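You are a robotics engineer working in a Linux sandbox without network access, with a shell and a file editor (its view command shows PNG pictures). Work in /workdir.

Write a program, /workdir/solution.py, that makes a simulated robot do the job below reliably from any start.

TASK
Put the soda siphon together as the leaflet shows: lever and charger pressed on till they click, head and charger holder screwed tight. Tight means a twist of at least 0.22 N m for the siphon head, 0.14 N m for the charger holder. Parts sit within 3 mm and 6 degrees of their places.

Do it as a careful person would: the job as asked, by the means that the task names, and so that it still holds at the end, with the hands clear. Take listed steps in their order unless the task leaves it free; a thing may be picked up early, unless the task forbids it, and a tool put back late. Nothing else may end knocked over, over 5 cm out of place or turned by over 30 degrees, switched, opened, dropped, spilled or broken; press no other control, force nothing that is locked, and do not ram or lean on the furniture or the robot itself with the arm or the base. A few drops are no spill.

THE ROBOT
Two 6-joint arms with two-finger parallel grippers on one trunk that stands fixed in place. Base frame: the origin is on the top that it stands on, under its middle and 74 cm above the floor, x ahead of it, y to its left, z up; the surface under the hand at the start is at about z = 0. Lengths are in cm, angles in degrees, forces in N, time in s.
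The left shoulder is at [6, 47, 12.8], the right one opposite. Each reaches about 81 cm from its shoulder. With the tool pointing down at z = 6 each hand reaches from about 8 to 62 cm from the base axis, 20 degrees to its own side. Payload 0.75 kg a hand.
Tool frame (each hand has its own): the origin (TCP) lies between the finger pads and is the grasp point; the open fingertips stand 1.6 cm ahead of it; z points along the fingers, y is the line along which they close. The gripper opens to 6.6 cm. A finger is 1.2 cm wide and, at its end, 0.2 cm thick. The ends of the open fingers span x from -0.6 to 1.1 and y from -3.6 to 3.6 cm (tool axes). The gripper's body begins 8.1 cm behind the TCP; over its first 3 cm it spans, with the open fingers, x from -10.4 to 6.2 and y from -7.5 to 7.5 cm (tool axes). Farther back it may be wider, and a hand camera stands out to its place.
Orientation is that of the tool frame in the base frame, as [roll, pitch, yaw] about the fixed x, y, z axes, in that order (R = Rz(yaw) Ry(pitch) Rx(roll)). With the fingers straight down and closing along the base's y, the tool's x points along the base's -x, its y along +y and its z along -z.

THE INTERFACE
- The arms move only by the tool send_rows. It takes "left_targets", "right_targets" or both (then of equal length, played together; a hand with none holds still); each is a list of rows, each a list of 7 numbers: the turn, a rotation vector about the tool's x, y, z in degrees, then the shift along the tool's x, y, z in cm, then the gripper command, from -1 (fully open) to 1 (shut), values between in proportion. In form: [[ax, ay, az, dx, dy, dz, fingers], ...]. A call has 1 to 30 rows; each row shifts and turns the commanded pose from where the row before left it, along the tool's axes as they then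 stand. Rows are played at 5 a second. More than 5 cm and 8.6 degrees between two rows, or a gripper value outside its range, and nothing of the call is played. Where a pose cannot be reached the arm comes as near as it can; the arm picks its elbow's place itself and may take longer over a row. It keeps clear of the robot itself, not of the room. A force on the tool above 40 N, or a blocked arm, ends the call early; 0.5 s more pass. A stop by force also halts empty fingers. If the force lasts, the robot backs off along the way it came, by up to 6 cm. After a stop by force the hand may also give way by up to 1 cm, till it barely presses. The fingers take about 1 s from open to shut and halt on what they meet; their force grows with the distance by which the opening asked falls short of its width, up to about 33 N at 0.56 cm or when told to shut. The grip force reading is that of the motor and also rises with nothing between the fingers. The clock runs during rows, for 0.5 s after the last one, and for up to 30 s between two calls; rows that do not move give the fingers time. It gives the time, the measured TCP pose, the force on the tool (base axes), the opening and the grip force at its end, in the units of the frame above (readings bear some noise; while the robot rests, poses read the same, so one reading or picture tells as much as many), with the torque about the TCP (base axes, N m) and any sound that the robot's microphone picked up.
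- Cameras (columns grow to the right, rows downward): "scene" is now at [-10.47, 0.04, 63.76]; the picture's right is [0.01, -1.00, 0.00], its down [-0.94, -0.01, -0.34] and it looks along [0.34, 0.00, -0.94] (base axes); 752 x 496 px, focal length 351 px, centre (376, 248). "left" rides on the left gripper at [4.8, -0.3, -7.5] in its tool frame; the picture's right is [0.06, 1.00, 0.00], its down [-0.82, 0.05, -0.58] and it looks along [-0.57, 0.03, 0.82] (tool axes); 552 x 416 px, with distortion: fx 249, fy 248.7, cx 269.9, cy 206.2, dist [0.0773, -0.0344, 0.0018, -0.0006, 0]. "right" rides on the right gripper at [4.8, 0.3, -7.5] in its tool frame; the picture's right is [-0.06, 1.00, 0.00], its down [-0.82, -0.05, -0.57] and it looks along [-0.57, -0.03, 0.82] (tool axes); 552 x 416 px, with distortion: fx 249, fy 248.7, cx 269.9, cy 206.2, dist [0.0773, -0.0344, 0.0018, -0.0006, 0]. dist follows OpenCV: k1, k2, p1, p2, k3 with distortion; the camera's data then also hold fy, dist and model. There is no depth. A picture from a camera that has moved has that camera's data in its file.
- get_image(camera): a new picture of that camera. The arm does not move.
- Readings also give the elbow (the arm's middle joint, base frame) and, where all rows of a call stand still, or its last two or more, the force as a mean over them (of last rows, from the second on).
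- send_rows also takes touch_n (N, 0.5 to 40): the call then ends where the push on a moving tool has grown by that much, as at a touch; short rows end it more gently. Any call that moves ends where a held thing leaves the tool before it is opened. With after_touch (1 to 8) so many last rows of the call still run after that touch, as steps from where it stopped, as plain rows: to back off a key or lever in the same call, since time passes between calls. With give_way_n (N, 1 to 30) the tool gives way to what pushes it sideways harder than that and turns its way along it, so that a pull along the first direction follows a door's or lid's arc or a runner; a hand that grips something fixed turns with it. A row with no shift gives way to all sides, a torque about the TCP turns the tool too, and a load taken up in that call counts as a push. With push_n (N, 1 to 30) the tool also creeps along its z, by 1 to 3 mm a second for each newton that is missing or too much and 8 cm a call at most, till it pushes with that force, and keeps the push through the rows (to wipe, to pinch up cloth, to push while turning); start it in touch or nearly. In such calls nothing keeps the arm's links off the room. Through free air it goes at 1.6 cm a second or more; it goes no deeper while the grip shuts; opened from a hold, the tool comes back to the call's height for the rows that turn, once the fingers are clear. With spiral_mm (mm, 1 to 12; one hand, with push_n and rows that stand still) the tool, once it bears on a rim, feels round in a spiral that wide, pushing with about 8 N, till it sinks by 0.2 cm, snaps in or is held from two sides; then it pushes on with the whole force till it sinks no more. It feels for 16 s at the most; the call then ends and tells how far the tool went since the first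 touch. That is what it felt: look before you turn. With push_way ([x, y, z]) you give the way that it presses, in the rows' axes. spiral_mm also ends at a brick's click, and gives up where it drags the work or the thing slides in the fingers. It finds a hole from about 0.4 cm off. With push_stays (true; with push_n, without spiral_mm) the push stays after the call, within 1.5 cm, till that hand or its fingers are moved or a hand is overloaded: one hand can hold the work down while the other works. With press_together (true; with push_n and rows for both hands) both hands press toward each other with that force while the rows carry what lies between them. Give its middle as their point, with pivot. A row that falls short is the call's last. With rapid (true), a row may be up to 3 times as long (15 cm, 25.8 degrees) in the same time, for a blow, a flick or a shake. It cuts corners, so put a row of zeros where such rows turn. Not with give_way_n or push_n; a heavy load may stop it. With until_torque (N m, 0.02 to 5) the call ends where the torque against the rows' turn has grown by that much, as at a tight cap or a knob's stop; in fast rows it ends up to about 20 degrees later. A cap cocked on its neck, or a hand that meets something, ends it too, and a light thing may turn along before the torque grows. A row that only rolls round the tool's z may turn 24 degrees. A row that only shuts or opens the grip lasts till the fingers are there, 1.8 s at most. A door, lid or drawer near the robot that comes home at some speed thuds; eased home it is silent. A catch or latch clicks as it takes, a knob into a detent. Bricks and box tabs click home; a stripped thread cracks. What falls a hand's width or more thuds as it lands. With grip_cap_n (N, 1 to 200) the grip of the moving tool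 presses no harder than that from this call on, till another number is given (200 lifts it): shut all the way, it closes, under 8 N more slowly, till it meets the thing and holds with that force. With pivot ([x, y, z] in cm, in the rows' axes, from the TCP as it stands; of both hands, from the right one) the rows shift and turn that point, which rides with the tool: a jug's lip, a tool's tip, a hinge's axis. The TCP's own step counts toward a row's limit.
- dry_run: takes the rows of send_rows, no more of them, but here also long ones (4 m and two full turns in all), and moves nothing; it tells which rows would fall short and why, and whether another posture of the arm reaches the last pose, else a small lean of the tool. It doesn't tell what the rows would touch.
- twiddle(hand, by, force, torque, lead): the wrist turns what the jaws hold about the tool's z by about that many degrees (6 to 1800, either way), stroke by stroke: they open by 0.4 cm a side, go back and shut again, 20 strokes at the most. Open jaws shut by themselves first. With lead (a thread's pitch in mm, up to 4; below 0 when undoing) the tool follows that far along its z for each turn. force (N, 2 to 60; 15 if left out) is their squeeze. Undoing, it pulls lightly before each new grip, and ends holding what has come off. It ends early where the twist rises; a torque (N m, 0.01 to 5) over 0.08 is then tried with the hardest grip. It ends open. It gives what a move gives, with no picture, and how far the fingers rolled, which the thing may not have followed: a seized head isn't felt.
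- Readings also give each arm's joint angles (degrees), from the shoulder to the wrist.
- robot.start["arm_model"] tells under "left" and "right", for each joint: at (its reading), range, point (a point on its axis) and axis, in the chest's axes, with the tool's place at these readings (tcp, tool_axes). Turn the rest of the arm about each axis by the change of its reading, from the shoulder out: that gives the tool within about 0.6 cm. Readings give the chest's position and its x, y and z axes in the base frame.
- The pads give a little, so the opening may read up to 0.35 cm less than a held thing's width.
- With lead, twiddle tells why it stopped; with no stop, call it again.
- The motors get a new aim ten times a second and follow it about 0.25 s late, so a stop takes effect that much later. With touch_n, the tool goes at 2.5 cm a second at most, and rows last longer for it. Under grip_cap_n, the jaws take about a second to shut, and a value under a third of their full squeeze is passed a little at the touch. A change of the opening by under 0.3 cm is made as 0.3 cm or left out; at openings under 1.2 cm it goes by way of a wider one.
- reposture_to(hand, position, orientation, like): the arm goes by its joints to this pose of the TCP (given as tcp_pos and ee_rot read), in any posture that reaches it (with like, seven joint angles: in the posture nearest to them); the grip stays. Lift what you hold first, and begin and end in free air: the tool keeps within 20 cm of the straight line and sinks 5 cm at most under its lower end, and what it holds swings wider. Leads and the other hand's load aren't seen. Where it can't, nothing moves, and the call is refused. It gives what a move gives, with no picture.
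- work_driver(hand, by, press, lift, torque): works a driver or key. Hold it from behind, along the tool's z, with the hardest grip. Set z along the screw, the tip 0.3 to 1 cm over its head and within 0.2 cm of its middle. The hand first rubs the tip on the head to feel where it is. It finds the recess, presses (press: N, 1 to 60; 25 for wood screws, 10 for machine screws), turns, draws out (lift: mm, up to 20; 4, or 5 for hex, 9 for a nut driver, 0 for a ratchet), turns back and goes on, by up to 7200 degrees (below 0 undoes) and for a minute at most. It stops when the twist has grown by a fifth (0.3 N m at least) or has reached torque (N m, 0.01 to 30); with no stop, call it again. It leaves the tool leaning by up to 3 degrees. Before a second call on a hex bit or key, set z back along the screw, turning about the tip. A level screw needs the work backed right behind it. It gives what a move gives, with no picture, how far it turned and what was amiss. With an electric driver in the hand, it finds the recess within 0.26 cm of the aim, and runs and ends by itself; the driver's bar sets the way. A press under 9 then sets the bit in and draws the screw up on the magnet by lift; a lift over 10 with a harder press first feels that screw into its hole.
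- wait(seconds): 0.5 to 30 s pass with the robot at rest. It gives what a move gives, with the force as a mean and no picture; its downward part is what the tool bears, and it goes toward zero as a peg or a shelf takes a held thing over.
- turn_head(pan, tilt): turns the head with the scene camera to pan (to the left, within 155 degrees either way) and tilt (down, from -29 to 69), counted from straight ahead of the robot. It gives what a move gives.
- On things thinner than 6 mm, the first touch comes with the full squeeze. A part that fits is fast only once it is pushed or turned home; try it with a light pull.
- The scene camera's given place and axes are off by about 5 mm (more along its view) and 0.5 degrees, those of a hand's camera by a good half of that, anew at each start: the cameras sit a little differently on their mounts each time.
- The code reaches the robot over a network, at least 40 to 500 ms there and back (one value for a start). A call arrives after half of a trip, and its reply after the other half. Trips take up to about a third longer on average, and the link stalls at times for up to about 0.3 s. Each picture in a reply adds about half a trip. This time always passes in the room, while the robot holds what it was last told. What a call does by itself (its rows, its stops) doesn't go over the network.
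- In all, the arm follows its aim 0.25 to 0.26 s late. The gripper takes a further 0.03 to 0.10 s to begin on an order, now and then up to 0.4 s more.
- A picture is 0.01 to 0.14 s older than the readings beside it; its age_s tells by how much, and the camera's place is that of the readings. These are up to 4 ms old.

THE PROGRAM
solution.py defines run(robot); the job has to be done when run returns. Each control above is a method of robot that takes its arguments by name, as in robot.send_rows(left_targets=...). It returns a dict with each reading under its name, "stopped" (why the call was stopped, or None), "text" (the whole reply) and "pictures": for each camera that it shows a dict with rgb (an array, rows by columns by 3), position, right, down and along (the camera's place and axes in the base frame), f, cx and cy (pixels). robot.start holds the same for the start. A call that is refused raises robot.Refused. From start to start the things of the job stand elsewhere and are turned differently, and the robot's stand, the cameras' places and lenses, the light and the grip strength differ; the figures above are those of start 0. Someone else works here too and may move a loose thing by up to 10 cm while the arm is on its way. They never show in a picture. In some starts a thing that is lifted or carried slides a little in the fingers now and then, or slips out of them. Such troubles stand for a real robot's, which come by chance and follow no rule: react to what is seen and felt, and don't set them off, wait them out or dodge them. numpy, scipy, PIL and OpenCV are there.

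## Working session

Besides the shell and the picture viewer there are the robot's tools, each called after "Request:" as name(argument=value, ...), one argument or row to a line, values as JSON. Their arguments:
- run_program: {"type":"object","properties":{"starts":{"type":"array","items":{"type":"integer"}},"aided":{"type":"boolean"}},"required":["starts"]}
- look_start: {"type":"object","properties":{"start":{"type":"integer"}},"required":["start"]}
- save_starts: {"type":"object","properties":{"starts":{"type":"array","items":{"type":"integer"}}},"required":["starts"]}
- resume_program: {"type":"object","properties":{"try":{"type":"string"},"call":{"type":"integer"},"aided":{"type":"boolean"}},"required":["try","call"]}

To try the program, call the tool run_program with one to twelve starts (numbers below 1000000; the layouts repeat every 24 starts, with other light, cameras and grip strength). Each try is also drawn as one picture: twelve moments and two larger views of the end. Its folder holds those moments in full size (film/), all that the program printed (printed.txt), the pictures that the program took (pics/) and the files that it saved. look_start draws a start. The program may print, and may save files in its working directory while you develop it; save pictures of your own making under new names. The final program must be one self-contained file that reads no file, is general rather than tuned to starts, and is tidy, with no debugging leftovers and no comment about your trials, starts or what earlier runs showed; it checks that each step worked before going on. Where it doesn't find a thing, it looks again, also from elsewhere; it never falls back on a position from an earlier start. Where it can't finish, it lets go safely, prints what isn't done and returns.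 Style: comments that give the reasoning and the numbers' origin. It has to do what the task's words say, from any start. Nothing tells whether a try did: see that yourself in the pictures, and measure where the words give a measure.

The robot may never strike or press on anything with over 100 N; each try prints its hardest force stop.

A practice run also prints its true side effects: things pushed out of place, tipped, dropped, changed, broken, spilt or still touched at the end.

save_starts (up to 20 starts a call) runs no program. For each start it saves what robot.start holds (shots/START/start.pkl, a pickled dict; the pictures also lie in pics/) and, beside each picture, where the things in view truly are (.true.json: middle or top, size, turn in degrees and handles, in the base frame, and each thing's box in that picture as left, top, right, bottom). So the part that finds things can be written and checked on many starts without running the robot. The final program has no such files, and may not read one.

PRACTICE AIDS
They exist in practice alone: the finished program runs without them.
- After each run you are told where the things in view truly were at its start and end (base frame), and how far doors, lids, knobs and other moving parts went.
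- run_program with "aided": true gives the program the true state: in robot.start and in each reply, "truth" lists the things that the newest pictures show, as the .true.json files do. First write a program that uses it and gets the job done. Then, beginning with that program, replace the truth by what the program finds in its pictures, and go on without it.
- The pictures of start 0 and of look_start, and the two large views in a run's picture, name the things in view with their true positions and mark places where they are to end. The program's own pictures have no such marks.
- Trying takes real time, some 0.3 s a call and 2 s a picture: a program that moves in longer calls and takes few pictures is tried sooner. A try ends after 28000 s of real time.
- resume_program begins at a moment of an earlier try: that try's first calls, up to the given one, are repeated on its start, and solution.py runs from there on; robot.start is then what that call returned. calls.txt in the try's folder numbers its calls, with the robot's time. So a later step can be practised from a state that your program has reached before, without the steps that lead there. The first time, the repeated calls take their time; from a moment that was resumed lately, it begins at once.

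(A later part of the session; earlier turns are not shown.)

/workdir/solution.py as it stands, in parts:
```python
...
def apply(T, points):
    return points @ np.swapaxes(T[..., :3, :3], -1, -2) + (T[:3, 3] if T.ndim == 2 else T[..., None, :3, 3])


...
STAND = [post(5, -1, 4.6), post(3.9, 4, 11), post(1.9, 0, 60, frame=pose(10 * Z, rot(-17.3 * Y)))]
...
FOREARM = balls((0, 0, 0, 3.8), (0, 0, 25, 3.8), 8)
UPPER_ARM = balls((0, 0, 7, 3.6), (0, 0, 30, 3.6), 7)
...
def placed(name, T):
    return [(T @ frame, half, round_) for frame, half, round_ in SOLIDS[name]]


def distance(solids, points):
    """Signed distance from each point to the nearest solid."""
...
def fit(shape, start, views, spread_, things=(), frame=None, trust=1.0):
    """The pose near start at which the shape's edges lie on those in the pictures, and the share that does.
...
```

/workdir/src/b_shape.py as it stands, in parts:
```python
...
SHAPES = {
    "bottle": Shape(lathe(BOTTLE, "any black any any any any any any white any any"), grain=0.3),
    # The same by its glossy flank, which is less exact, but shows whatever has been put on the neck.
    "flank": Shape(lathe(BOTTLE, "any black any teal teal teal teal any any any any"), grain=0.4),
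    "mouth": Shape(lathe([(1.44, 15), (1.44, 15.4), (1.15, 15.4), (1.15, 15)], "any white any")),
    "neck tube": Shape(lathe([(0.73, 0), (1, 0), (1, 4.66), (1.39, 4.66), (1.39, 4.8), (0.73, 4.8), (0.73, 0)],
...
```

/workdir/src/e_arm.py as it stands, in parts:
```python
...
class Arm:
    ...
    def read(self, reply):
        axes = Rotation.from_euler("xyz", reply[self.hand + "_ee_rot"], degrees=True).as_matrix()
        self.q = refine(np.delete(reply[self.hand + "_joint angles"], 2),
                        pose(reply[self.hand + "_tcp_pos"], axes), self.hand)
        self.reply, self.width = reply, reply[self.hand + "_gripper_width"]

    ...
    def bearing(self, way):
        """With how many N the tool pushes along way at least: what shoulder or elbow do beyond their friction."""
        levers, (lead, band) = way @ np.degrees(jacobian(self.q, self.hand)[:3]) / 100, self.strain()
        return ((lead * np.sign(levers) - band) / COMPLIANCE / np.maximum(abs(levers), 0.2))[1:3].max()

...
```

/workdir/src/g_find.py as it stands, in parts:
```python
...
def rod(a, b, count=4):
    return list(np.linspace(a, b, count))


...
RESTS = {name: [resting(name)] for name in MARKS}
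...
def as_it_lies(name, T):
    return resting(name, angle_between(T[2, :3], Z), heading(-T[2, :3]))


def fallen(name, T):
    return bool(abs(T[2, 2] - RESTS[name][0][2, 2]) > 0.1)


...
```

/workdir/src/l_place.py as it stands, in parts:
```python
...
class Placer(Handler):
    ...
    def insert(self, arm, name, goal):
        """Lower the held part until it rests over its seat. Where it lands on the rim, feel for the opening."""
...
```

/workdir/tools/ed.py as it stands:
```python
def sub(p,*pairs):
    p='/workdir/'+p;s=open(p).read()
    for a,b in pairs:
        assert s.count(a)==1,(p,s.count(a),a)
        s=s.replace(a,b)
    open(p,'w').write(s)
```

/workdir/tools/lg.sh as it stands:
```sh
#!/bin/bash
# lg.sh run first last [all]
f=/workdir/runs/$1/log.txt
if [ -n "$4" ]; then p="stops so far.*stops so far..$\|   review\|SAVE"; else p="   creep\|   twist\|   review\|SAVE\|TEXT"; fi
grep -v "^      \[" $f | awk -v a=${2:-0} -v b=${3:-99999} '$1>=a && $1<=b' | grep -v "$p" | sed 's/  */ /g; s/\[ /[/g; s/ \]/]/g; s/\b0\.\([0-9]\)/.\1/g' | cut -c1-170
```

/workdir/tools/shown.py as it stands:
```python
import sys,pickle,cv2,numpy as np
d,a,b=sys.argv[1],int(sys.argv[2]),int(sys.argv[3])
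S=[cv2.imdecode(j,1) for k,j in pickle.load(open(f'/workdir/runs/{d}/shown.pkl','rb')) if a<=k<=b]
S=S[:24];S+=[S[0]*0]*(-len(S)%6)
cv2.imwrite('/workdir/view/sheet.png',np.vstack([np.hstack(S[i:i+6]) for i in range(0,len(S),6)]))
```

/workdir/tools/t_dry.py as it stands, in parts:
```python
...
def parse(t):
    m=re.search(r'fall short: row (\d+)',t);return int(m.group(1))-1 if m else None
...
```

```bash
cd /workdir && tools/lg.sh 072_start233 120 170; echo; tools/lg.sh 072_start243 488 497 all;  tools/lg.sh 072_start243 540 548 all; echo; tools/lg.sh 072_start239 152 185 | grep "lowered\|aside\|seated"; python3 tools/shown.py 072_start233 130 146
```

```text
122 seated neck tube .85 [-0. .01 .07 -.04 .57 -0.]
124 STEP place dip tube 280.10
124 take dip tube 9.63 right [81.39 33.38 48.81 4.02 66.22 -6.6] [-.5 0. -.87] (0, 0, 14.7)
127 sighted dip tube .61 [-.02 -.02 .02 0. -0. -0.]
129 sighted dip tube .65 [.01 .07 -.05 -0. -0. -0.]
129 sighted dip tube .66 [0. .11 -.08 -0. -0. -0.]
135 grip dip tube .84 23.10
137 in hand dip tube .66 .65 .73 [.43 .05 -.15 -.28 .06 .16] [.5 .01 -.64 .11 1.76 .04]
139 in hand dip tube .53 .45 .57 [-.02 -.04 .08 .21 -.05 -.13] [.91 .12 -.77 -.37 3.89 .27]
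139 vantages [[-2.5, 5.0, -5.0], [-5.0, -2.5, -2.5]] [104.18 102.01]
141 in hand dip tube .55 .64 .67 [.01 -.05 .1 .23 .11 -.13] [1.34 .19 -1.04 -.68 5.93 .48]
143 in hand dip tube .53 .43 .58 [.06 .03 -.06 -.11 .3 .06] [.92 .14 -.88 -.49 3.84 .32]
144 sighted neck tube .76 [-.01 -.05 -0. 0. -0. 0.]
145 from aside 1 .76 .71 [-0. .13 -.01] [.87 1. -.04] 1.30 [4.7 -3.72 .06]
154 lowered dip tube [0. 0.] 12.49 [-.05 -.03] [-.11 .1 .12]
155 in hand dip tube .58 .60 .64 [-.05 .22 -.01 -.8 -.67 .42] [1.03 .05 -.76 -.16 5.33 .13]
158 lowered dip tube [0. 0.] .19 [.02 -.02] [-.03 .01 .01]
162 seated dip tube .63 [.05 .04 .16 .89 -.55 -0.]
164 STEP place gasket 347.70
164 take gasket 1.63 right [84.36 8.62 109.86 -.87 59.56 101.93] [0. 0. -1.] (0, 0, .45)
166 sighted gasket .90 [-.05 -.03 .06 -0. -0. 0.]
168 sighted gasket .92 [-.02 -.01 .03 0. 0. 0.]
168 sighted gasket .95 [0. 0. 0. -0. 0. 0.]

489 flank 59 [-2.9 2.9]
491 creep [-.6 -.25 .36] .00 [-.62 .1 .12] -15.54
492 creep [-.25 -.13 .3] .00 [-.65 .07 .14] -1.41
493 creep [-.03 -.05 .23] .00 [-.87 .01 .1] 1.85
494 STALL [71.06 60.34 54.52 94.83 89.26 -115.38]
494 held 5.97 32.90
496 in hand charger .71 .69 .68 [-.03 -0. .05 -.02 .7 -.01] [-.01 -0. .01 .07 .08 -.01]
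496 vantages [[-5.0, 2.5, 2.5], [2.5, -5.0, -5.0]] [111.19 176.88]
544 STEP place holder 1050.30
546 STALL [65.02 59.22 53.78 92.51 94.76 -115.18]
548 take holder 2.24 right [58.73 22.16 92.85 20.67 71.15 -110.83] [.92 0. -.38] (0, 0, 4.6)

160 from aside 1 .74 .74 [.03 .49 -.12] [.1 -.43 .18] -.43 [-.74 -.59 -.03]
169 lowered dip tube [0. 0.] 12.59 [-.03 -.03] [-.03 -.05 -.4]
174 lowered dip tube [0. 0.] .14 [.07 -.05] [.41 -.39 .24]
178 seated dip tube .53 [.05 .08 .24 -.16 .47 -0.]
```

View /workdir/view/sheet.png

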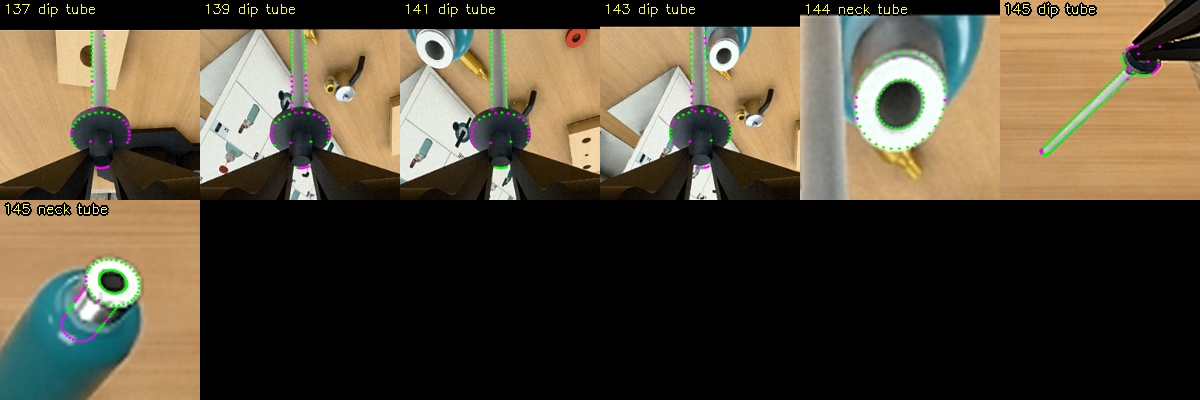

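```bash
cd /workdir && cat src/m_fasten.py
```

```text
# ---------------------------------------------------------------- making the parts fast

# How each part is met from straight above: the fingertips' height over its seat, the opening, and the turns of the hand
# that are allowed (on the head the fingers have to miss socket and spout). Last, the twist (N m, as read) to which it is
# screwed. The reading includes about 0.1 of the wrist's friction, so both end at about twice what is asked.
Top = namedtuple("Top", "height opening azimuths twist")
TOPS = {
    "head": Top(1.7, 5.3, np.array([135, -45]), 0.56),
    "lever": Top(1.64, 0, np.arange(0, 360, 15), None),
    "charger": Top(4.3, 3.4, np.arange(0, 360, 15), None),
    "holder": Top(4.6, 4.2, np.arange(0, 360, 15), 0.36),
}
BITE = 0.2   # N m; a thread that runs free reads up to 0.14
ROLL = np.eye(6)[5]


class Fastener(Placer):
    def tops(self, name):
        """The tool's poses on the part from straight above. For screwing, the wrist's axis is the part's."""
        top, seat = TOPS[name], self.things[name] if name == "head" else seat_of(name, self.things)
        return seat @ pose(top.height * Z, aimed(top.azimuths, 0)) @ pose((0 if top.twist else -PAD_X, 0, -TIP))

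    def reach_down(self, arm, name, margin=2.0):
        """Bring the hand down onto the part and, unless it is shut, take hold. Tell how far it can turn clockwise."""
        top, tools, loose = TOPS[name], self.tops(name), self.around("bottle", self.things)
        starts, costs = postures(arm, from_above(tools, 4), loose, opening=top.opening)
        turns, room = np.arange(0.0, 345, 5), np.zeros(len(tools))
        for k in np.nonzero(costs < np.inf)[0] if top.twist else ():
            q = arm.joints(tools[k], np.sign(starts[k, 4])) - SIDE[arm.hand] * turns[:, None] * ROLL
            room[k] = 5 * np.argmin(in_range(q) & (arm.clearance(q, loose, opening=top.opening) > 0.5)) - 5
        # For a press, the camera should look across the line from the head's axis to the socket, to see both.
        k = (costs + (-room if top.twist else abs(np.cos(np.radians(top.azimuths))))).argmin()
        note("reach down", name, arm.hand, costs[k], room[k], starts[k])
        if costs[k] == np.inf:
            self.let_go()
            raise Setback(f"the {name} cannot be reached from above")
        arm.opening = top.opening
        arm.travel(starts[k], self.things, margin=margin)
        self.confirm("bottle", [self.look(arm)], 0.3)
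        short = arm.approach(self.tops(name)[k], -Z, 0.9)
        note("short", short, arm.tool[:3, 3], self.things["head"][:3, 3])
        if short > 0.6:
            self.missing["bottle"] = self.things["bottle"]
            raise Setback(f"the fingers met something on their way to the {name}")
        if top.opening:
            arm.grip(0, grip_cap_n=200)
            note("grip", name, arm.width, arm.reply[arm.hand + "_grasp_force"])
            if not holds(arm, GRIPS[name].width):
                self.lose(name)
                raise Setback(f"the fingers do not find the {name} on its seat")
        return room[k]

    def leave(self, arm, name):
        """Ease off, open, and rise."""
        arm.push(0 * Z, rows=4, hold=0)
        arm.grip(TOPS[name].opening)
        arm.slide(pose(4 * Z) @ arm.tool)

    def stroke(self, arm, name, room, twists):
        """Turn the held part clockwise by up to room: briskly while it runs free, in small steps once it bites. twists
        collects the readings. Pads that slip roll off the part in the end, so a dozen steps under load end the stroke."""
        way, start, loaded = -SIDE[arm.hand], arm.q[5], 0
        arm.push(-3 * Z, hold=0)
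        while (rest := room - way * (arm.aim[5] - start)) > 1.5 and loaded < 12 and twists[-1] < TOPS[name].twist:
            if max(twists[-6:]) > BITE:
                arm.play([arm.aim + 1.5 * way * ROLL])
            else:   # the head's twist grows by 0.07 N m a degree, and a stop comes 0.25 s late: 4 degrees a row at most
                count = int(min(rest, 108) / 4) + 1
                arm.play(arm.aim + np.outer(np.arange(1, count + 1) / count, min(rest, 108) * way * ROLL), until_torque=0.15)
            twists.append(max(arm.reply[arm.hand + "_torque"][2], 1.01 * BITE if arm.reply["stopped"] else 0))
            loaded += twists[-1] > BITE
            note("   twist", arm.q[5], twists[-1], arm.other.reply[arm.other.hand + "_torque"][2], arm.tool[:3, 3], arm.width)

    def screw(self, name):
        arm, twists, goal = self.steady(), [0.0], TOPS[name].twist
        for count in range(14):   # the head takes about seven strokes, the holder four
            room = self.reach_down(arm, name, 0.5 if count else 2)
            start = arm.tool
            self.stroke(arm, name, room, twists)
            self.things[name] = self.things[name] @ turn(gap(start, arm.tool)[5] * Z)
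            # A weak grip may slip short of the goal. Three quarters of it are still more than is asked.
            if twists[-1] >= goal or sum(np.greater(twists, BITE)) > 30 and sorted(twists)[-3] > 0.75 * goal:
                self.fast.add(name)
            self.leave(arm, name)
            if name in self.fast:
                return self.park(arm)
        raise Setback(f"the {name} does not come tight")

    def listen(self):
        """A snap tells that the newest push fit has gone home, a pop that one has come off again."""
        for sound in self.sounds * ("head" in self.fast):
            if sound == "snap":
                self.fast.add("charger" if "lever" in self.fast else "lever")
            else:
                self.fast.discard("charger" if "charger" in self.fast and "holder" not in self.fitted else "lever")
            for name in self.fast.intersection(self.fitted, ("lever", "charger")):
                self.things[name] = seat_of(name, self.things)
        self.sounds.clear()

    def bear_down(self, arm, name):
        """Press straight down, harder and harder, until the part snaps home, and leave it. Tell whether the hand sank
        farther instead than the part has to go."""
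        start = arm.tool[2, 3]
        for force in range(6, 48, 2 + self.attempts):
            arm.push(-force * Z)
            note("   push", force, arm.bearing(-Z), arm.reply[arm.hand + "_force"], arm.tool[:3, 3], self.sounds)
            self.listen()
            sunk = arm.tool[2, 3] < start - 1.2
            if name in self.fast or sunk:
                break
        arm.push(-2 * Z, rows=5)
        self.leave(arm, name)
        self.listen()
        return sunk and name not in self.fast

    def press(self, name):
        """The lever is pressed with the shut fingertips: fingers that open from it would pull it off again. The charger is
        held, since it jams if it leans. The pads slide at some 20 N; if a new grip does not help, its top is pressed."""
        arm = self.steady()
        self.reach_down(arm, name)
        start = arm.tool
        sunk = self.bear_down(arm, name)
        if sunk and name == "charger" and self.attempts > 1:   # its top is 2.2 cm above that hold when it is home
            arm.slide(pose(4 * Z) @ start)
            arm.grip(0.6)
            arm.approach(pose(2.2 * Z) @ start, -Z, 1.1)
            sunk = self.bear_down(arm, name)
        if sunk:
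            self.lose(name)
        if name not in self.fast:
            raise Setback(f"the {name} has not clicked")
        self.park(arm)
```

```bash
cd /workdir && cat tools/strip.py && python3 tools/strip.py /workdir/solution.py && wc -l solution.py && awk 'length>130' solution.py | wc -l && grep -n "note(\|show(\|save(\|traceback\|open(\|pickle" solution.py; sed -n 1,30p solution.py; grep -n -A16 "def from_aside" solution.py
```

```text
"""src/*.py without the development statements -> the path given"""
import ast,glob,sys,re
text=''.join(open(f).read() for f in sorted(glob.glob('/workdir/src/*.py')))
drop=set()
for node in ast.walk(ast.parse(text)):
    if isinstance(node,ast.Expr) and isinstance(node.value,ast.Call) and getattr(node.value.func,'id','') in('note','show','save'):
        drop|=set(range(node.lineno,node.end_lineno+1))
out=''.join(l for k,l in enumerate(text.splitlines(True),1) if k not in drop)
out=re.sub(r'\n{4,}','\n\n\n',out)
tree=ast.parse(out)
open(sys.argv[1],'w').write(out)
names={n.id for n in ast.walk(tree) if isinstance(n,ast.Name) and isinstance(n.ctx,ast.Load)}|{n.attr for n in ast.walk(tree) if isinstance(n,ast.Attribute) and isinstance(n.ctx,ast.Load)}
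print('lines',out.count('\n'),'longest',max(map(len,out.splitlines())),'over 130:',sum(len(l)>130 for l in out.splitlines()),'leftovers',names&{'note','show','save','traceback','pickle','open'})
print('never used:',[n.name for n in ast.walk(tree) if isinstance(n,(ast.FunctionDef,ast.ClassDef)) and n.name not in names and n.name not in('run','__init__')],
      [t.id for n in tree.body if isinstance(n,ast.Assign) for x in n.targets for t in ast.walk(x) if isinstance(t,ast.Name) and t.id not in names])
for f in ast.walk(tree):
    if isinstance(f,ast.FunctionDef):
        load={n.id for n in ast.walk(f) if isinstance(n,ast.Name) and isinstance(n.ctx,ast.Load)}
        un={n.id for n in ast.walk(f) if isinstance(n,ast.Name) and isinstance(n.ctx,ast.Store)}-load-{'_'}
        un|={a.arg for a in f.args.args}-load-{'self'}
        if un: print('  unused in',f.name,un)
lines 2345 longest 133 over 130: 2 leftovers set()
never used: [] []
2345 solution.py
2
"""Put a soda siphon together with two soft arms.

The leaflet's order is: neck tube, dip tube and gasket into the bottle, head screwed on, lever pressed on, charger
pressed into its socket, holder screwed over it. The fits leave about a millimetre of play, while the arms' readings are
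off by several. So the program
  1. looks the table over, and calibrates arms and cameras from those pictures;
  2. finds each part by fitting its outline to the pictures, again just before it is taken, and once more in the fingers;
  3. measures part and seat in the same pictures, lowers the part by feel, and looks whether it sits;
  4. holds the bottle with one hand while the other screws until the twist is reached or presses until it hears the snap.
A step that fails raises a Setback. The hands then get clear, whatever has moved is looked for, and the step is tried again.
"""
import copy
import re
from collections import namedtuple

import cv2
import numpy as np
from scipy.sparse.csgraph import dijkstra
from scipy.spatial import ConvexHull
from scipy.spatial.transform import Rotation

# ---------------------------------------------------------------- geometry
# Lengths are in cm and angles in degrees; a pose is a 4 x 4 matrix.

X, Y, Z = np.eye(3)
SIDE = {"left": 1, "right": -1}
OTHER = {"left": "right", "right": "left"}
inv = np.linalg.inv
norm = np.linalg.norm

2021:    def from_aside(self, arm):
2022-        """Have the other cameras measure where the dip tube's end hangs over the mouth, and correct its lean by that."""
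2023-        T, mouth = arm.tool @ arm.load[1], self.things["neck tube"]
2024-        views = self.look_round(T[:3, 3]) + [self.look()]
2025-        seen, sure = fit(SHAPES["neck tube"], mouth, views, (0.4, 0.4, 0.3, 0.01, 0.01, 0.01), [("bottle", self.things["bottle"])])
2026-        shift, pads = pose((seen - mouth)[:3, 3]), arm.tool @ TIPS
2027-        tube, share = fit(SHAPES["dip tube"], shift @ T, views, (0.2, 0.2, 0.2, 1, 3, 1), frame=shift @ pads)
2028-        miss = (inv(shift) @ tube - T)[:3, 3]
2029-        if min(sure, share) > SURE:
2030-            swing = rot(np.degrees(np.cross(miss, Z)) / (pads - T)[2, 3])
2031-            load = inv(arm.tool) @ pose(pads[:3, 3], swing) @ pose(-pads[:3, 3]) @ T
2032-            arm.load, arm.glimpses = ("dip tube", load), [load]
2033-
2034-    def line_up(self, arm, name):
2035-        """Bring the held part over its seat and measure both in the same pictures, so that the arm's errors cancel.
2036-        Gives the part's pose when it is home."""
2037-        goal, base = self.carry(arm, on_seat(name, self.things)), STEPS[name].base
```

```bash
cd /workdir && awk 'length>125 {print FILENAME": "FNR": "length": "$0}' src/*.py; ls; ls src tools bak; diff -rq src bak/src_072
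```

```text
src/b_shape.py: 97: 128:     rings = np.array([[(-w / 2, y, low), (-w / 2, y, high), (w / 2, y, high), (w / 2, y, low)] for y, w, low, high in sections])
src/b_shape.py: 128: 128:                           (1.2, 1.56, 1.04, 1.63), (1.3, 1.38, 1.18, 1.63), (5.16, 1.38, 0.07, 0.52), (5.28, 1.38, 0.45, 0.49)],
src/e_arm.py: 122: 128:         centres, as_read = (np.concatenate([apply(T[:, k], b[:, :3]) for k, b in ((6, rigid), (2, FOREARM), (1, UPPER_ARM))], 1)
src/e_arm.py: 260: 128:         while miss @ way > 0.07 and behind < np.interp(self.bearing(way) - force, (-0.01, 0, 3, 8, 9), (2, 0.3, 0.05, 0.05, 0)):
src/e_arm.py: 320: 126:             target = near[k] if k < len(near) else own[self.random.integers(len(own))][-1] + wide * self.random.normal(size=6)
src/g_find.py: 21: 129:     "lever": {"black": ring(0.5, 0.8) + rod((0.4, 1.5, 1.35), (0.4, 4.8, 0.4), 3) + rod((-0.4, 1.5, 1.35), (-0.4, 4.8, 0.4), 3)},
src/g_find.py: 78: 126:     taken = distance(STAND + [s for thing in things.items() if thing[0] not in (name, "block") for s in placed(*thing)], grid)
src/g_find.py: 132: 127:     """The part's best pose in these views, and its share. Unless it is seen to lie as it was laid out, all rests are tried."""
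src/k_hand.py: 94: 158:         note("in hand", name, share, stayed[1], slid[1], gap(inv(frame) @ view.tool @ arm.load[1], inv(frame) @ T), gap(inv(frame) @ T, inv(frame) @ slid[0]))
src/k_hand.py: 121: 133:             return np.transpose([np.interp(np.linspace(0, far[-1], int(far[-1] / 0.9) + 4)[1:], far, axis) for axis in spots[way].T])
src/k_hand.py: 218: 129:         rests = [RESTS[name][0]] * (name != "dip tube") + [as_it_lies(name, self.things[name])] * fallen(name, self.things[name])
src/l_place.py: 144: 131:         seen, sure = fit(SHAPES["neck tube"], mouth, views, (0.4, 0.4, 0.3, 0.01, 0.01, 0.01), [("bottle", self.things["bottle"])])
src/l_place.py: 148: 132:         note("from aside", len(views), sure, share, shift[:3, 3], miss, miss @ unit(np.cross(arm.tool[:3, 1], Z)), gap(T, tube)[3:])
src/l_place.py: 183: 177:             note("   wedge", force, arm.bearing(-Z), arm.tool[:3, 3], rotvec((arm.tool @ arm.load[1])[:3, :3] @ spin(Z, -heading((arm.tool @ arm.load[1])[:3, 0]))), self.sounds)
src/m_fasten.py: 74: 126:             note("   twist", arm.q[5], twists[-1], arm.other.reply[arm.other.hand + "_torque"][2], arm.tool[:3, 3], arm.width)
__pycache__
bak
exp
pics
runs
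shots
solution.py
src
start0
tools
view
bak:
src_0
src_037
src_039
src_041
src_042
src_043
src_046
src_047pre
src_049
src_058
src_062
src_072
src_1
src_2

src:
a_geo.py
b_shape.py
c_kin.py
d_body.py
e_arm.py
f_view.py
g_find.py
h_calib.py
i_grasp.py
j_cell.py
k_hand.py
l_place.py
m_fasten.py
n_job.py

tools:
ba.py
both.py
build.sh
cal5.py
calls.py
dip.py
ed.py
epi.py
gauge.py
geo.py
grip.py
harvest.py
hv.py
idp.py
idq.py
kinfit.py
lag.py
lag2.py
lg.sh
lib.py
lin.py
lin2.py
maps.py
mk_fall.sh
mock.py
nopick.py
off.py
pecks.sh
pics.py
pk.py
plot.py
pp.py
replay.py
res.sh
servo.py
servo2.py
shapes0.py
shapes1.py
sheet.py
short.py
shown.py
strip.py
t_aim.py
t_bias.py
t_cal2.py
t_dry.py
t_dry2.py
t_dry3.py
t_dry4.py
t_edges.py
t_fallen.py
t_fallen2.py
t_find.py
t_fing.py
t_fing2.py
t_flank.py
t_flank2.py
t_headfind.py
t_job.py
t_l6.py
t_lane.py
t_leaf.py
t_lever.py
t_lever2.py
t_lever3.py
t_lever4.py
t_lever5.py
t_lever6.py
t_mem.py
t_mount.py
t_mount2.py
t_mount3.py
t_mouth.py
t_neck.py
t_pick.py
t_plan.py
t_plumb.py
t_radii.py
t_rests.py
t_ribs.py
t_ribs2.py
t_route.py
t_route2.py
t_route3.py
t_seat.py
t_second.py
t_table.py
t_tilt.py
tab.py
twists.py
zoom.py
```

```bash
cd /workdir && awk 'length>125 {print FNR": "length": "$0}' solution.py; sed -n 108,126p src/k_hand.py; sed -n 128,156p src/l_place.py; cat tools/ed.py
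```

```text
175: 128:     rings = np.array([[(-w / 2, y, low), (-w / 2, y, high), (w / 2, y, high), (w / 2, y, low)] for y, w, low, high in sections])
206: 128:                           (1.2, 1.56, 1.04, 1.63), (1.3, 1.38, 1.18, 1.63), (5.16, 1.38, 0.07, 0.52), (5.28, 1.38, 0.45, 0.49)],
554: 128:         centres, as_read = (np.concatenate([apply(T[:, k], b[:, :3]) for k, b in ((6, rigid), (2, FOREARM), (1, UPPER_ARM))], 1)
690: 128:         while miss @ way > 0.07 and behind < np.interp(self.bearing(way) - force, (-0.01, 0, 3, 8, 9), (2, 0.3, 0.05, 0.05, 0)):
749: 126:             target = near[k] if k < len(near) else own[self.random.integers(len(own))][-1] + wide * self.random.normal(size=6)
1021: 129:     "lever": {"black": ring(0.5, 0.8) + rod((0.4, 1.5, 1.35), (0.4, 4.8, 0.4), 3) + rod((-0.4, 1.5, 1.35), (-0.4, 4.8, 0.4), 3)},
1078: 126:     taken = distance(STAND + [s for thing in things.items() if thing[0] not in (name, "block") for s in placed(*thing)], grid)
1132: 127:     """The part's best pose in these views, and its share. Unless it is seen to lie as it was laid out, all rests are tried."""
1778: 133:             return np.transpose([np.interp(np.linspace(0, far[-1], int(far[-1] / 0.9) + 4)[1:], far, axis) for axis in spots[way].T])
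1871: 129:         rests = [RESTS[name][0]] * (name != "dip tube") + [as_it_lies(name, self.things[name])] * fallen(name, self.things[name])
2025: 131:         seen, sure = fit(SHAPES["neck tube"], mouth, views, (0.4, 0.4, 0.3, 0.01, 0.01, 0.01), [("bottle", self.things["bottle"])])
        arm.push(0 * Z, hold=0)
        arm.grip(arm.grasp.width + spare, grip_cap_n=200)
        self.get_clear(arm, -arm.tool[:3, 2], 5)

    def lane(self, start, end):
        """Points of the bottle's shortest way over the bare table from one spot to another, or None if there is none."""
        spots = np.r_[[start * (1, 1, 0), end * (1, 1, 0)], self.free_spots("bottle", 1)[0]]
        apart = norm(spots[:, None] - spots, axis=2) + 0.01
        before, way = dijkstra(apart * (apart < 2.8), indices=1, return_predecessors=True)[1], [0]
        while way[-1] > 1 or len(way) == 1:
            way.append(before[way[-1]])
        if way[-1] == 1:
            far = np.r_[0, np.cumsum(apart[way[:-1], way[1:]])]
            return np.transpose([np.interp(np.linspace(0, far[-1], int(far[-1] / 0.9) + 4)[1:], far, axis) for axis in spots[way].T])

    def low_way(self, arm, goal):
        """Joint angles that take the held bottle along its lane to over this goal; none if the arm cannot follow that."""
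        now = arm.tool @ arm.load[1]
        way, step = self.lane(now[:3, 3], goal[:3, 3]), gap(now, pose(LIFT * Z) @ goal)
        steps = shifts @ np.array([np.cross(side, Z), side, Z])
        ways = pose(steps[:, None] * np.array([(1, 1, 0), (1, 1, 0.5), (1, 1, 1)])) @ arm.tool
        q, merit = arm.joints(ways), np.zeros(len(ways))
        for k in np.nonzero(in_range(q).all(1) & (abs(q - arm.q).max((1, 2)) < 45) & (shifts[:, 1] != 0))[0]:
            if arm.clearance(q[k], self.things).min() > 1:
                merit[k] = sum(imagined(view, ways[k, 2]).outline(
                    SHAPES[part], self.things[part], list(without(self.things, part).items()))[3].sum() for part in parts)
        merit /= 1 + norm(shifts, axis=1) / 8
        best = [(merit * (sign * shifts[:, 1] > 0)).argmax() for sign in (1, -1)]
        note("vantages", shifts[best].tolist(), merit[best])
        return [ways[k, ::2] for k in dict.fromkeys(best) if merit[k] > 0]

    def from_aside(self, arm):
        """Have the other cameras measure where the dip tube's end hangs over the mouth, and correct its lean by that."""
        T, mouth = arm.tool @ arm.load[1], self.things["neck tube"]
        views = self.look_round(T[:3, 3]) + [self.look()]
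        seen, sure = fit(SHAPES["neck tube"], mouth, views, (0.4, 0.4, 0.3, 0.01, 0.01, 0.01), [("bottle", self.things["bottle"])])
        shift, pads = pose((seen - mouth)[:3, 3]), arm.tool @ TIPS
        tube, share = fit(SHAPES["dip tube"], shift @ T, views, (0.2, 0.2, 0.2, 1, 3, 1), frame=shift @ pads)
        miss = (inv(shift) @ tube - T)[:3, 3]
        note("from aside", len(views), sure, share, shift[:3, 3], miss, miss @ unit(np.cross(arm.tool[:3, 1], Z)), gap(T, tube)[3:])
        for view in views: show(view, "dip tube", tube); show(view, "neck tube", seen)
        if min(sure, share) > SURE:
            swing = rot(np.degrees(np.cross(miss, Z)) / (pads - T)[2, 3])
            load = inv(arm.tool) @ pose(pads[:3, 3], swing) @ pose(-pads[:3, 3]) @ T
            arm.load, arm.glimpses = ("dip tube", load), [load]

    def line_up(self, arm, name):
        """Bring the held part over its seat and measure both in the same pictures, so that the arm's errors cancel.
def sub(p,*pairs):
    p='/workdir/'+p;s=open(p).read()
    for a,b in pairs:
        assert s.count(a)==1,(p,s.count(a),a)
        s=s.replace(a,b)
    open(p,'w').write(s)
```

```bash
cd /workdir && sed -n 95,99p src/b_shape.py; sed -n 126,130p src/b_shape.py; sed -n 120,124p src/e_arm.py; sed -n 258,262p src/e_arm.py; sed -n 318,322p src/e_arm.py; sed -n 19,23p src/g_find.py; sed -n 76,80p src/g_find.py; sed -n 130,133p src/g_find.py; sed -n 216,220p src/k_hand.py
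```

```text
def slabs(sections, paint):
    """A skin along y with closed ends; each section holds y, the width, and the heights of its bottom and top."""
    rings = np.array([[(-w / 2, y, low), (-w / 2, y, high), (w / 2, y, high), (w / 2, y, low)] for y, w, low, high in sections])
    ends = rings * 0 + rings.mean(1, keepdims=True)
    return np.r_[ends[:1], rings, ends[-1:]], paint
                  sweep([(0, -1.7, 3.46), (0, -4.15, 3.39), (0, -5.47, 1.33)], hoop(0.53), "black")),
    "lever": Shape(slabs([(-0.78, 1.56, 0, 1.52), (-0.68, 1.56, 0, 1.63), (0.78, 1.56, 0, 1.63), (0.79, 1.56, 1.04, 1.63),
                          (1.2, 1.56, 1.04, 1.63), (1.3, 1.38, 1.18, 1.63), (5.16, 1.38, 0.07, 0.52), (5.28, 1.38, 0.45, 0.49)],
                         "black")),
    "charger": Shape(lathe([(0, 0), (0.42, 0), (0.42, 1.02), (0.89, 2.02), (0.89, 6.08), (0.65, 6.37), (0, 6.5)],
        fingers = finger_balls(max(self.width, self.opening) if opening is None else opening)
        rigid = np.r_[fingers, HAND]
        centres, as_read = (np.concatenate([apply(T[:, k], b[:, :3]) for k, b in ((6, rigid), (2, FOREARM), (1, UPPER_ARM))], 1)
                            for T in (links, chain(q, self.hand)))
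        radii = np.r_[rigid[:, 3], FOREARM[:, 3], UPPER_ARM[:, 3]]
        point, behind, self.unbent = np.array(point, float), 0.0, self.tool
        miss = apply(T, point) - apply(self.tool, point)
        while miss @ way > 0.07 and behind < np.interp(self.bearing(way) - force, (-0.01, 0, 3, 8, 9), (2, 0.3, 0.05, 0.05, 0)):
            ahead = min(miss @ way, step)
            shift = ahead * way + np.clip(0.8 * (miss - (miss @ way) * way), -0.2, 0.2)
            own, other = trees[k % 2], trees[1 - k % 2]
            wide = np.array([25, 25, 30, 30, 35, 50]) * min(0.5 + k / 100, 1.6) * self.random.random()
            target = near[k] if k < len(near) else own[self.random.integers(len(own))][-1] + wide * self.random.normal(size=6)
            if in_range(target) and grow(own, target) and grow(other, own[-1][-1]) and other[-1][-1] is own[-1][-1]:
                return shortened(np.array(trees[0][-1] + trees[1][-1][-2::-1]), near[in_range(near)], reach)
    "holder": {"black": ring(0.8, 0.8) + ring(0.8, 3.5) + ring(0.8, 6.2)},
    "charger": {"gold": rod((0, 0, 0.4), (0, 0, 1.5), 2) + ring(0.5, 3) + ring(0.5, 5.8)},
    "lever": {"black": ring(0.5, 0.8) + rod((0.4, 1.5, 1.35), (0.4, 4.8, 0.4), 3) + rod((-0.4, 1.5, 1.35), (-0.4, 4.8, 0.4), 3)},
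    "neck tube": {"white": ring(1.1, 4.8), "pale": ring(0.6, 0.8) + ring(0.6, 2.5)},
    "gasket": {"red": ring(1, 0.6)},
    marks.append((paint, around, -1))
    grid = GRID + anchor[2] * Z
    taken = distance(STAND + [s for thing in things.items() if thing[0] not in (name, "block") for s in placed(*thing)], grid)
    votes, size = agreement(views, paint, anchor[2]), 3 if name in ("block", "bottle") else 1
    votes = cv2.GaussianBlur(votes, (0, 0), size) - cv2.GaussianBlur(votes, (0, 0), 4 * size)

def find(name, views, things):
    """The part's best pose in these views, and its share. Unless it is seen to lie as it was laid out, all rests are tried."""
    best, fixed = (None, 0.0), STAND + placed("leaflet", things["leaflet"])
        middle = 12 * X + 0.3 * np.mean([shoulder(arm.hand) for arm in arms], 0) * Y
        spots = best_apart(spots, np.minimum(room, 5) - 0.15 * norm(spots - middle, axis=1), 20, 4.5)
        rests = [RESTS[name][0]] * (name != "dip tube") + [as_it_lies(name, self.things[name])] * fallen(name, self.things[name])
        poses = [group for rest in rests for turned in spins(pose(spots), 30) @ rest
                 for group in ([turned] if pivots(name, rest) else turned[:, None])]
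```

```bash
cd /workdir && python3 - <<'E'
import sys; sys.path.insert(0,'tools')
from ed import sub
sub('src/b_shape.py',
("""    rings = np.array([[(-w / 2, y, low), (-w / 2, y, high), (w / 2, y, high), (w / 2, y, low)] for y, w, low, high in sections])
""","""    rings = np.array([[(-w / 2, y, low), (-w / 2, y, high), (w / 2, y, high), (w / 2, y, low)]
                      for y, w, low, high in sections])
"""),
("""(5.16, 1.38, 0.07, 0.52), (5.28, 1.38, 0.45, 0.49)],
                         "black")),""","""(5.16, 1.38, 0.07, 0.52),
                          (5.28, 1.38, 0.45, 0.49)], "black")),"""))
sub('src/e_arm.py',
("""        centres, as_read = (np.concatenate([apply(T[:, k], b[:, :3]) for k, b in ((6, rigid), (2, FOREARM), (1, UPPER_ARM))], 1)
""","""        bodies = (6, rigid), (2, FOREARM), (1, UPPER_ARM)
        centres, as_read = (np.concatenate([apply(T[:, k], b[:, :3]) for k, b in bodies], 1)
"""),
("""        while miss @ way > 0.07 and behind < np.interp(self.bearing(way) - force, (-0.01, 0, 3, 8, 9), (2, 0.3, 0.05, 0.05, 0)):
""","""        while miss @ way > 0.07 and behind < np.interp(self.bearing(way) - force,
                                                       (-0.01, 0, 3, 8, 9), (2, 0.3, 0.05, 0.05, 0)):
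"""),
("""            target = near[k] if k < len(near) else own[self.random.integers(len(own))][-1] + wide * self.random.normal(size=6)
""","""            target = (near[k] if k < len(near)
                      else own[self.random.integers(len(own))][-1] + wide * self.random.normal(size=6))
"""))
sub('src/g_find.py',
("""rod((0.4, 1.5, 1.35), (0.4, 4.8, 0.4), 3) + rod((-0.4, 1.5, 1.35), (-0.4, 4.8, 0.4), 3)},""",
"""rod((0.4, 1.5, 1.35), (0.4, 4.8, 0.4), 3)
                       + rod((-0.4, 1.5, 1.35), (-0.4, 4.8, 0.4), 3)},"""),
("""    taken = distance(STAND + [s for thing in things.items() if thing[0] not in (name, "block") for s in placed(*thing)], grid)
""","""    others = [solid for thing in things.items() if thing[0] not in (name, "block") for solid in placed(*thing)]
    taken = distance(STAND + others, grid)
"""),
("""The part's best pose in these views, and its share. Unless it is seen to lie as it was laid out, all rests are tried.""",
"""The part's best pose in these views, and its share. Unless it is seen to lie as laid out, all rests are tried."""))
sub('src/k_hand.py',
("""            return np.transpose([np.interp(np.linspace(0, far[-1], int(far[-1] / 0.9) + 4)[1:], far, axis) for axis in spots[way].T])
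""","""            stations = np.linspace(0, far[-1], int(far[-1] / 0.9) + 4)[1:]
            return np.transpose([np.interp(stations, far, axis) for axis in spots[way].T])
"""),
("""        rests = [RESTS[name][0]] * (name != "dip tube") + [as_it_lies(name, self.things[name])] * fallen(name, self.things[name])
""","""        rests = [RESTS[name][0]] * (name != "dip tube")
        rests += [as_it_lies(name, self.things[name])] * fallen(name, self.things[name])
"""))
sub('src/l_place.py',
("""        seen, sure = fit(SHAPES["neck tube"], mouth, views, (0.4, 0.4, 0.3, 0.01, 0.01, 0.01), [("bottle", self.things["bottle"])])
""","""        seen, sure = fit(SHAPES["neck tube"], mouth, views, (0.4, 0.4, 0.3, 0.01, 0.01, 0.01),
                         [("bottle", self.things["bottle"])])
"""))
E
sed -n 70,92p src/g_find.py; sed -n 112,130p src/e_arm.py; python3 tools/strip.py /workdir/solution.py; awk 'length>125 {print FNR": "length": "$0}' solution.py; python3 -c "import ast;ast.parse(open('solution.py').read())"; python3 -m pyflakes solution.py 2>&1 | head; wc solution.py
```

```text
def search(name, rest, views, things):
    """Likely poses of the part on the table: where the views agree on its paint, then where on all its marks."""
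    marks = [(paint, apply(rest, np.array(points, float)), 1 / len(MARKS[name])) for paint, points in MARKS[name].items()]
    paint, anchor = marks[0][0], marks[0][1].mean(0)
    around = np.c_[hoop(1.3, 12).clip(-1, 1) * (np.ptp(apply(rest, HULL[name]), axis=0)[:2] / 2 + 1), [anchor[2]] * 12]
    marks.append((paint, around, -1))
    grid = GRID + anchor[2] * Z
    others = [solid for thing in things.items() if thing[0] not in (name, "block") for solid in placed(*thing)]
    taken = distance(STAND + others, grid)
    votes, size = agreement(views, paint, anchor[2]), 3 if name in ("block", "bottle") else 1
    votes = cv2.GaussianBlur(votes, (0, 0), size) - cv2.GaussianBlur(votes, (0, 0), 4 * size)
    votes *= ramp(cv2.GaussianBlur(agreement(views, "wood", 0), (0, 0), 9), 0.15, 0.4) * (taken > 0.9)
    peaks = np.argwhere((votes == cv2.dilate(votes, np.ones((7, 7)))) & (votes > 0.05))
    turns = np.arange(0, 360, 360 if pivots(name, rest) else 10)
    shifts = np.mgrid[-1:1:13j, -1:1:13j, 0:1].reshape(3, -1).T * np.clip(np.ptp(marks[0][1][:, :2]) / 2, 1.2, 4)
    found = []
    for peak in peaks[np.argsort(-votes[tuple(peaks.T)])][:10]:
        spot = grid[tuple(peak)]
        T = pose((spot + shifts)[:, None], spin(Z, turns * 1.0)) @ pose(-anchor)
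        near = [view for view in views if view.sees(spot[None])[0]]
        merit = sum(weight * view.amount(paint, view.project(apply(T, points))).mean(-1)
    def finger_spheres(self):
        local = finger_balls(self.width)
        return np.c_[apply(self.tool, local[:, :3]), local[:, 3]][local[:, 3] > 0.3]

    def clearance(self, q, things, opening=None, load=(), near=(), floor=0.0):
        """Room around the arm at joint angles q (n, 6). The load, which is the held part unless given, is meant to
        come close to the things named in near; it and the fingers may do so with the table if that is named."""
        links = self.links(q)
        fingers = finger_balls(max(self.width, self.opening) if opening is None else opening)
        rigid = np.r_[fingers, HAND]
        bodies = (6, rigid), (2, FOREARM), (1, UPPER_ARM)
        centres, as_read = (np.concatenate([apply(T[:, k], b[:, :3]) for k, b in bodies], 1)
                            for T in (links, chain(q, self.hand)))
        radii = np.r_[rigid[:, 3], FOREARM[:, 3], UPPER_ARM[:, 3]]
        a, b, c = len(fingers), len(rigid), len(rigid) + len(FOREARM)
        low = 2.0 * ("table" in near)
        others = np.r_[self.other.spheres(), self.other.finger_spheres()]
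        if self.other.load:
            held = apply(self.other.tool @ self.other.load[1], HULL[self.other.load[0]])
lines 2354 longest 125 over 130: 0 leftovers set()
never used: [] []
python3.13: No module named pyflakes
  2354  16731 126501 solution.py
```

```bash
cd /workdir && grep -n "bodies" solution.py; sed -n 92,98p src/g_find.py; sed -n 130,146p src/e_arm.py; grep -n "stations" solution.py; python3 -c "
import importlib.util,sys
s=importlib.util.spec_from_file_location('s','solution.py');m=importlib.util.module_from_spec(s);s.loader.exec_module(m);print('ok')"; cp -r src bak/src_073; cp solution.py bak/solution_073.py
```

```text
555:        bodies = (6, rigid), (2, FOREARM), (1, UPPER_ARM)
556:        centres, as_read = (np.concatenate([apply(T[:, k], b[:, :3]) for k, b in bodies], 1)
        merit = sum(weight * view.amount(paint, view.project(apply(T, points))).mean(-1)
                    for view in near for paint, points, weight in marks) / (len(near) + 0.3)
        if near:
            # The marks hardly tell a part's two ends apart, so the best of the opposite turns is tried too.
            first = merit.max(0).argmax()
            for k in {first, np.where(abs(wrap(turns - turns[first])) > 120, merit.max(0), -1).argmax()}:
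                found.append((merit[:, k].max(), T[merit[:, k].argmax(), k] @ rest))
            held = apply(self.other.tool @ self.other.load[1], HULL[self.other.load[0]])
            others = np.r_[others, np.c_[held, np.ones(len(held))]]

        def apart(p, r, p2, r2):
            square = (p ** 2).sum(-1)[..., None] + (p2 ** 2).sum(-1)[..., None, :] - 2 * p @ np.swapaxes(p2, -1, -2)
            return (np.sqrt(np.maximum(square, 0)) - r2).min(-1) - r

        room = [distance([s for thing in things.items() for s in placed(*thing)], centres) - radii,
                centres[:, :c, 2] - floor + low * (np.arange(c) < a) - radii[:c],
                np.minimum(distance(STAND[:3], centres[:, :c]), distance(SHELL, as_read[:, :c]) + 0.6) - radii[:c],
                apart(centres, radii, others[:, :3], others[:, 3]),
                apart(centres[:, :b], radii[:b], centres[:, c:], radii[c:]) + 0.5,
                apart(centres[:, a:b - 3], radii[a:b - 3], centres[:, b:c], radii[b:c]) + 2.5]
        load = self.load if load == () else load
        if load:
            points = apply(links[:, 6] @ load[1], HULL[load[0]])
            solids = STAND + [s for thing in things.items() if thing[0] not in near for s in placed(*thing)]
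1784:            stations = np.linspace(0, far[-1], int(far[-1] / 0.9) + 4)[1:]
1785:            return np.transpose([np.interp(stations, far, axis) for axis in spots[way].T])
ok
```

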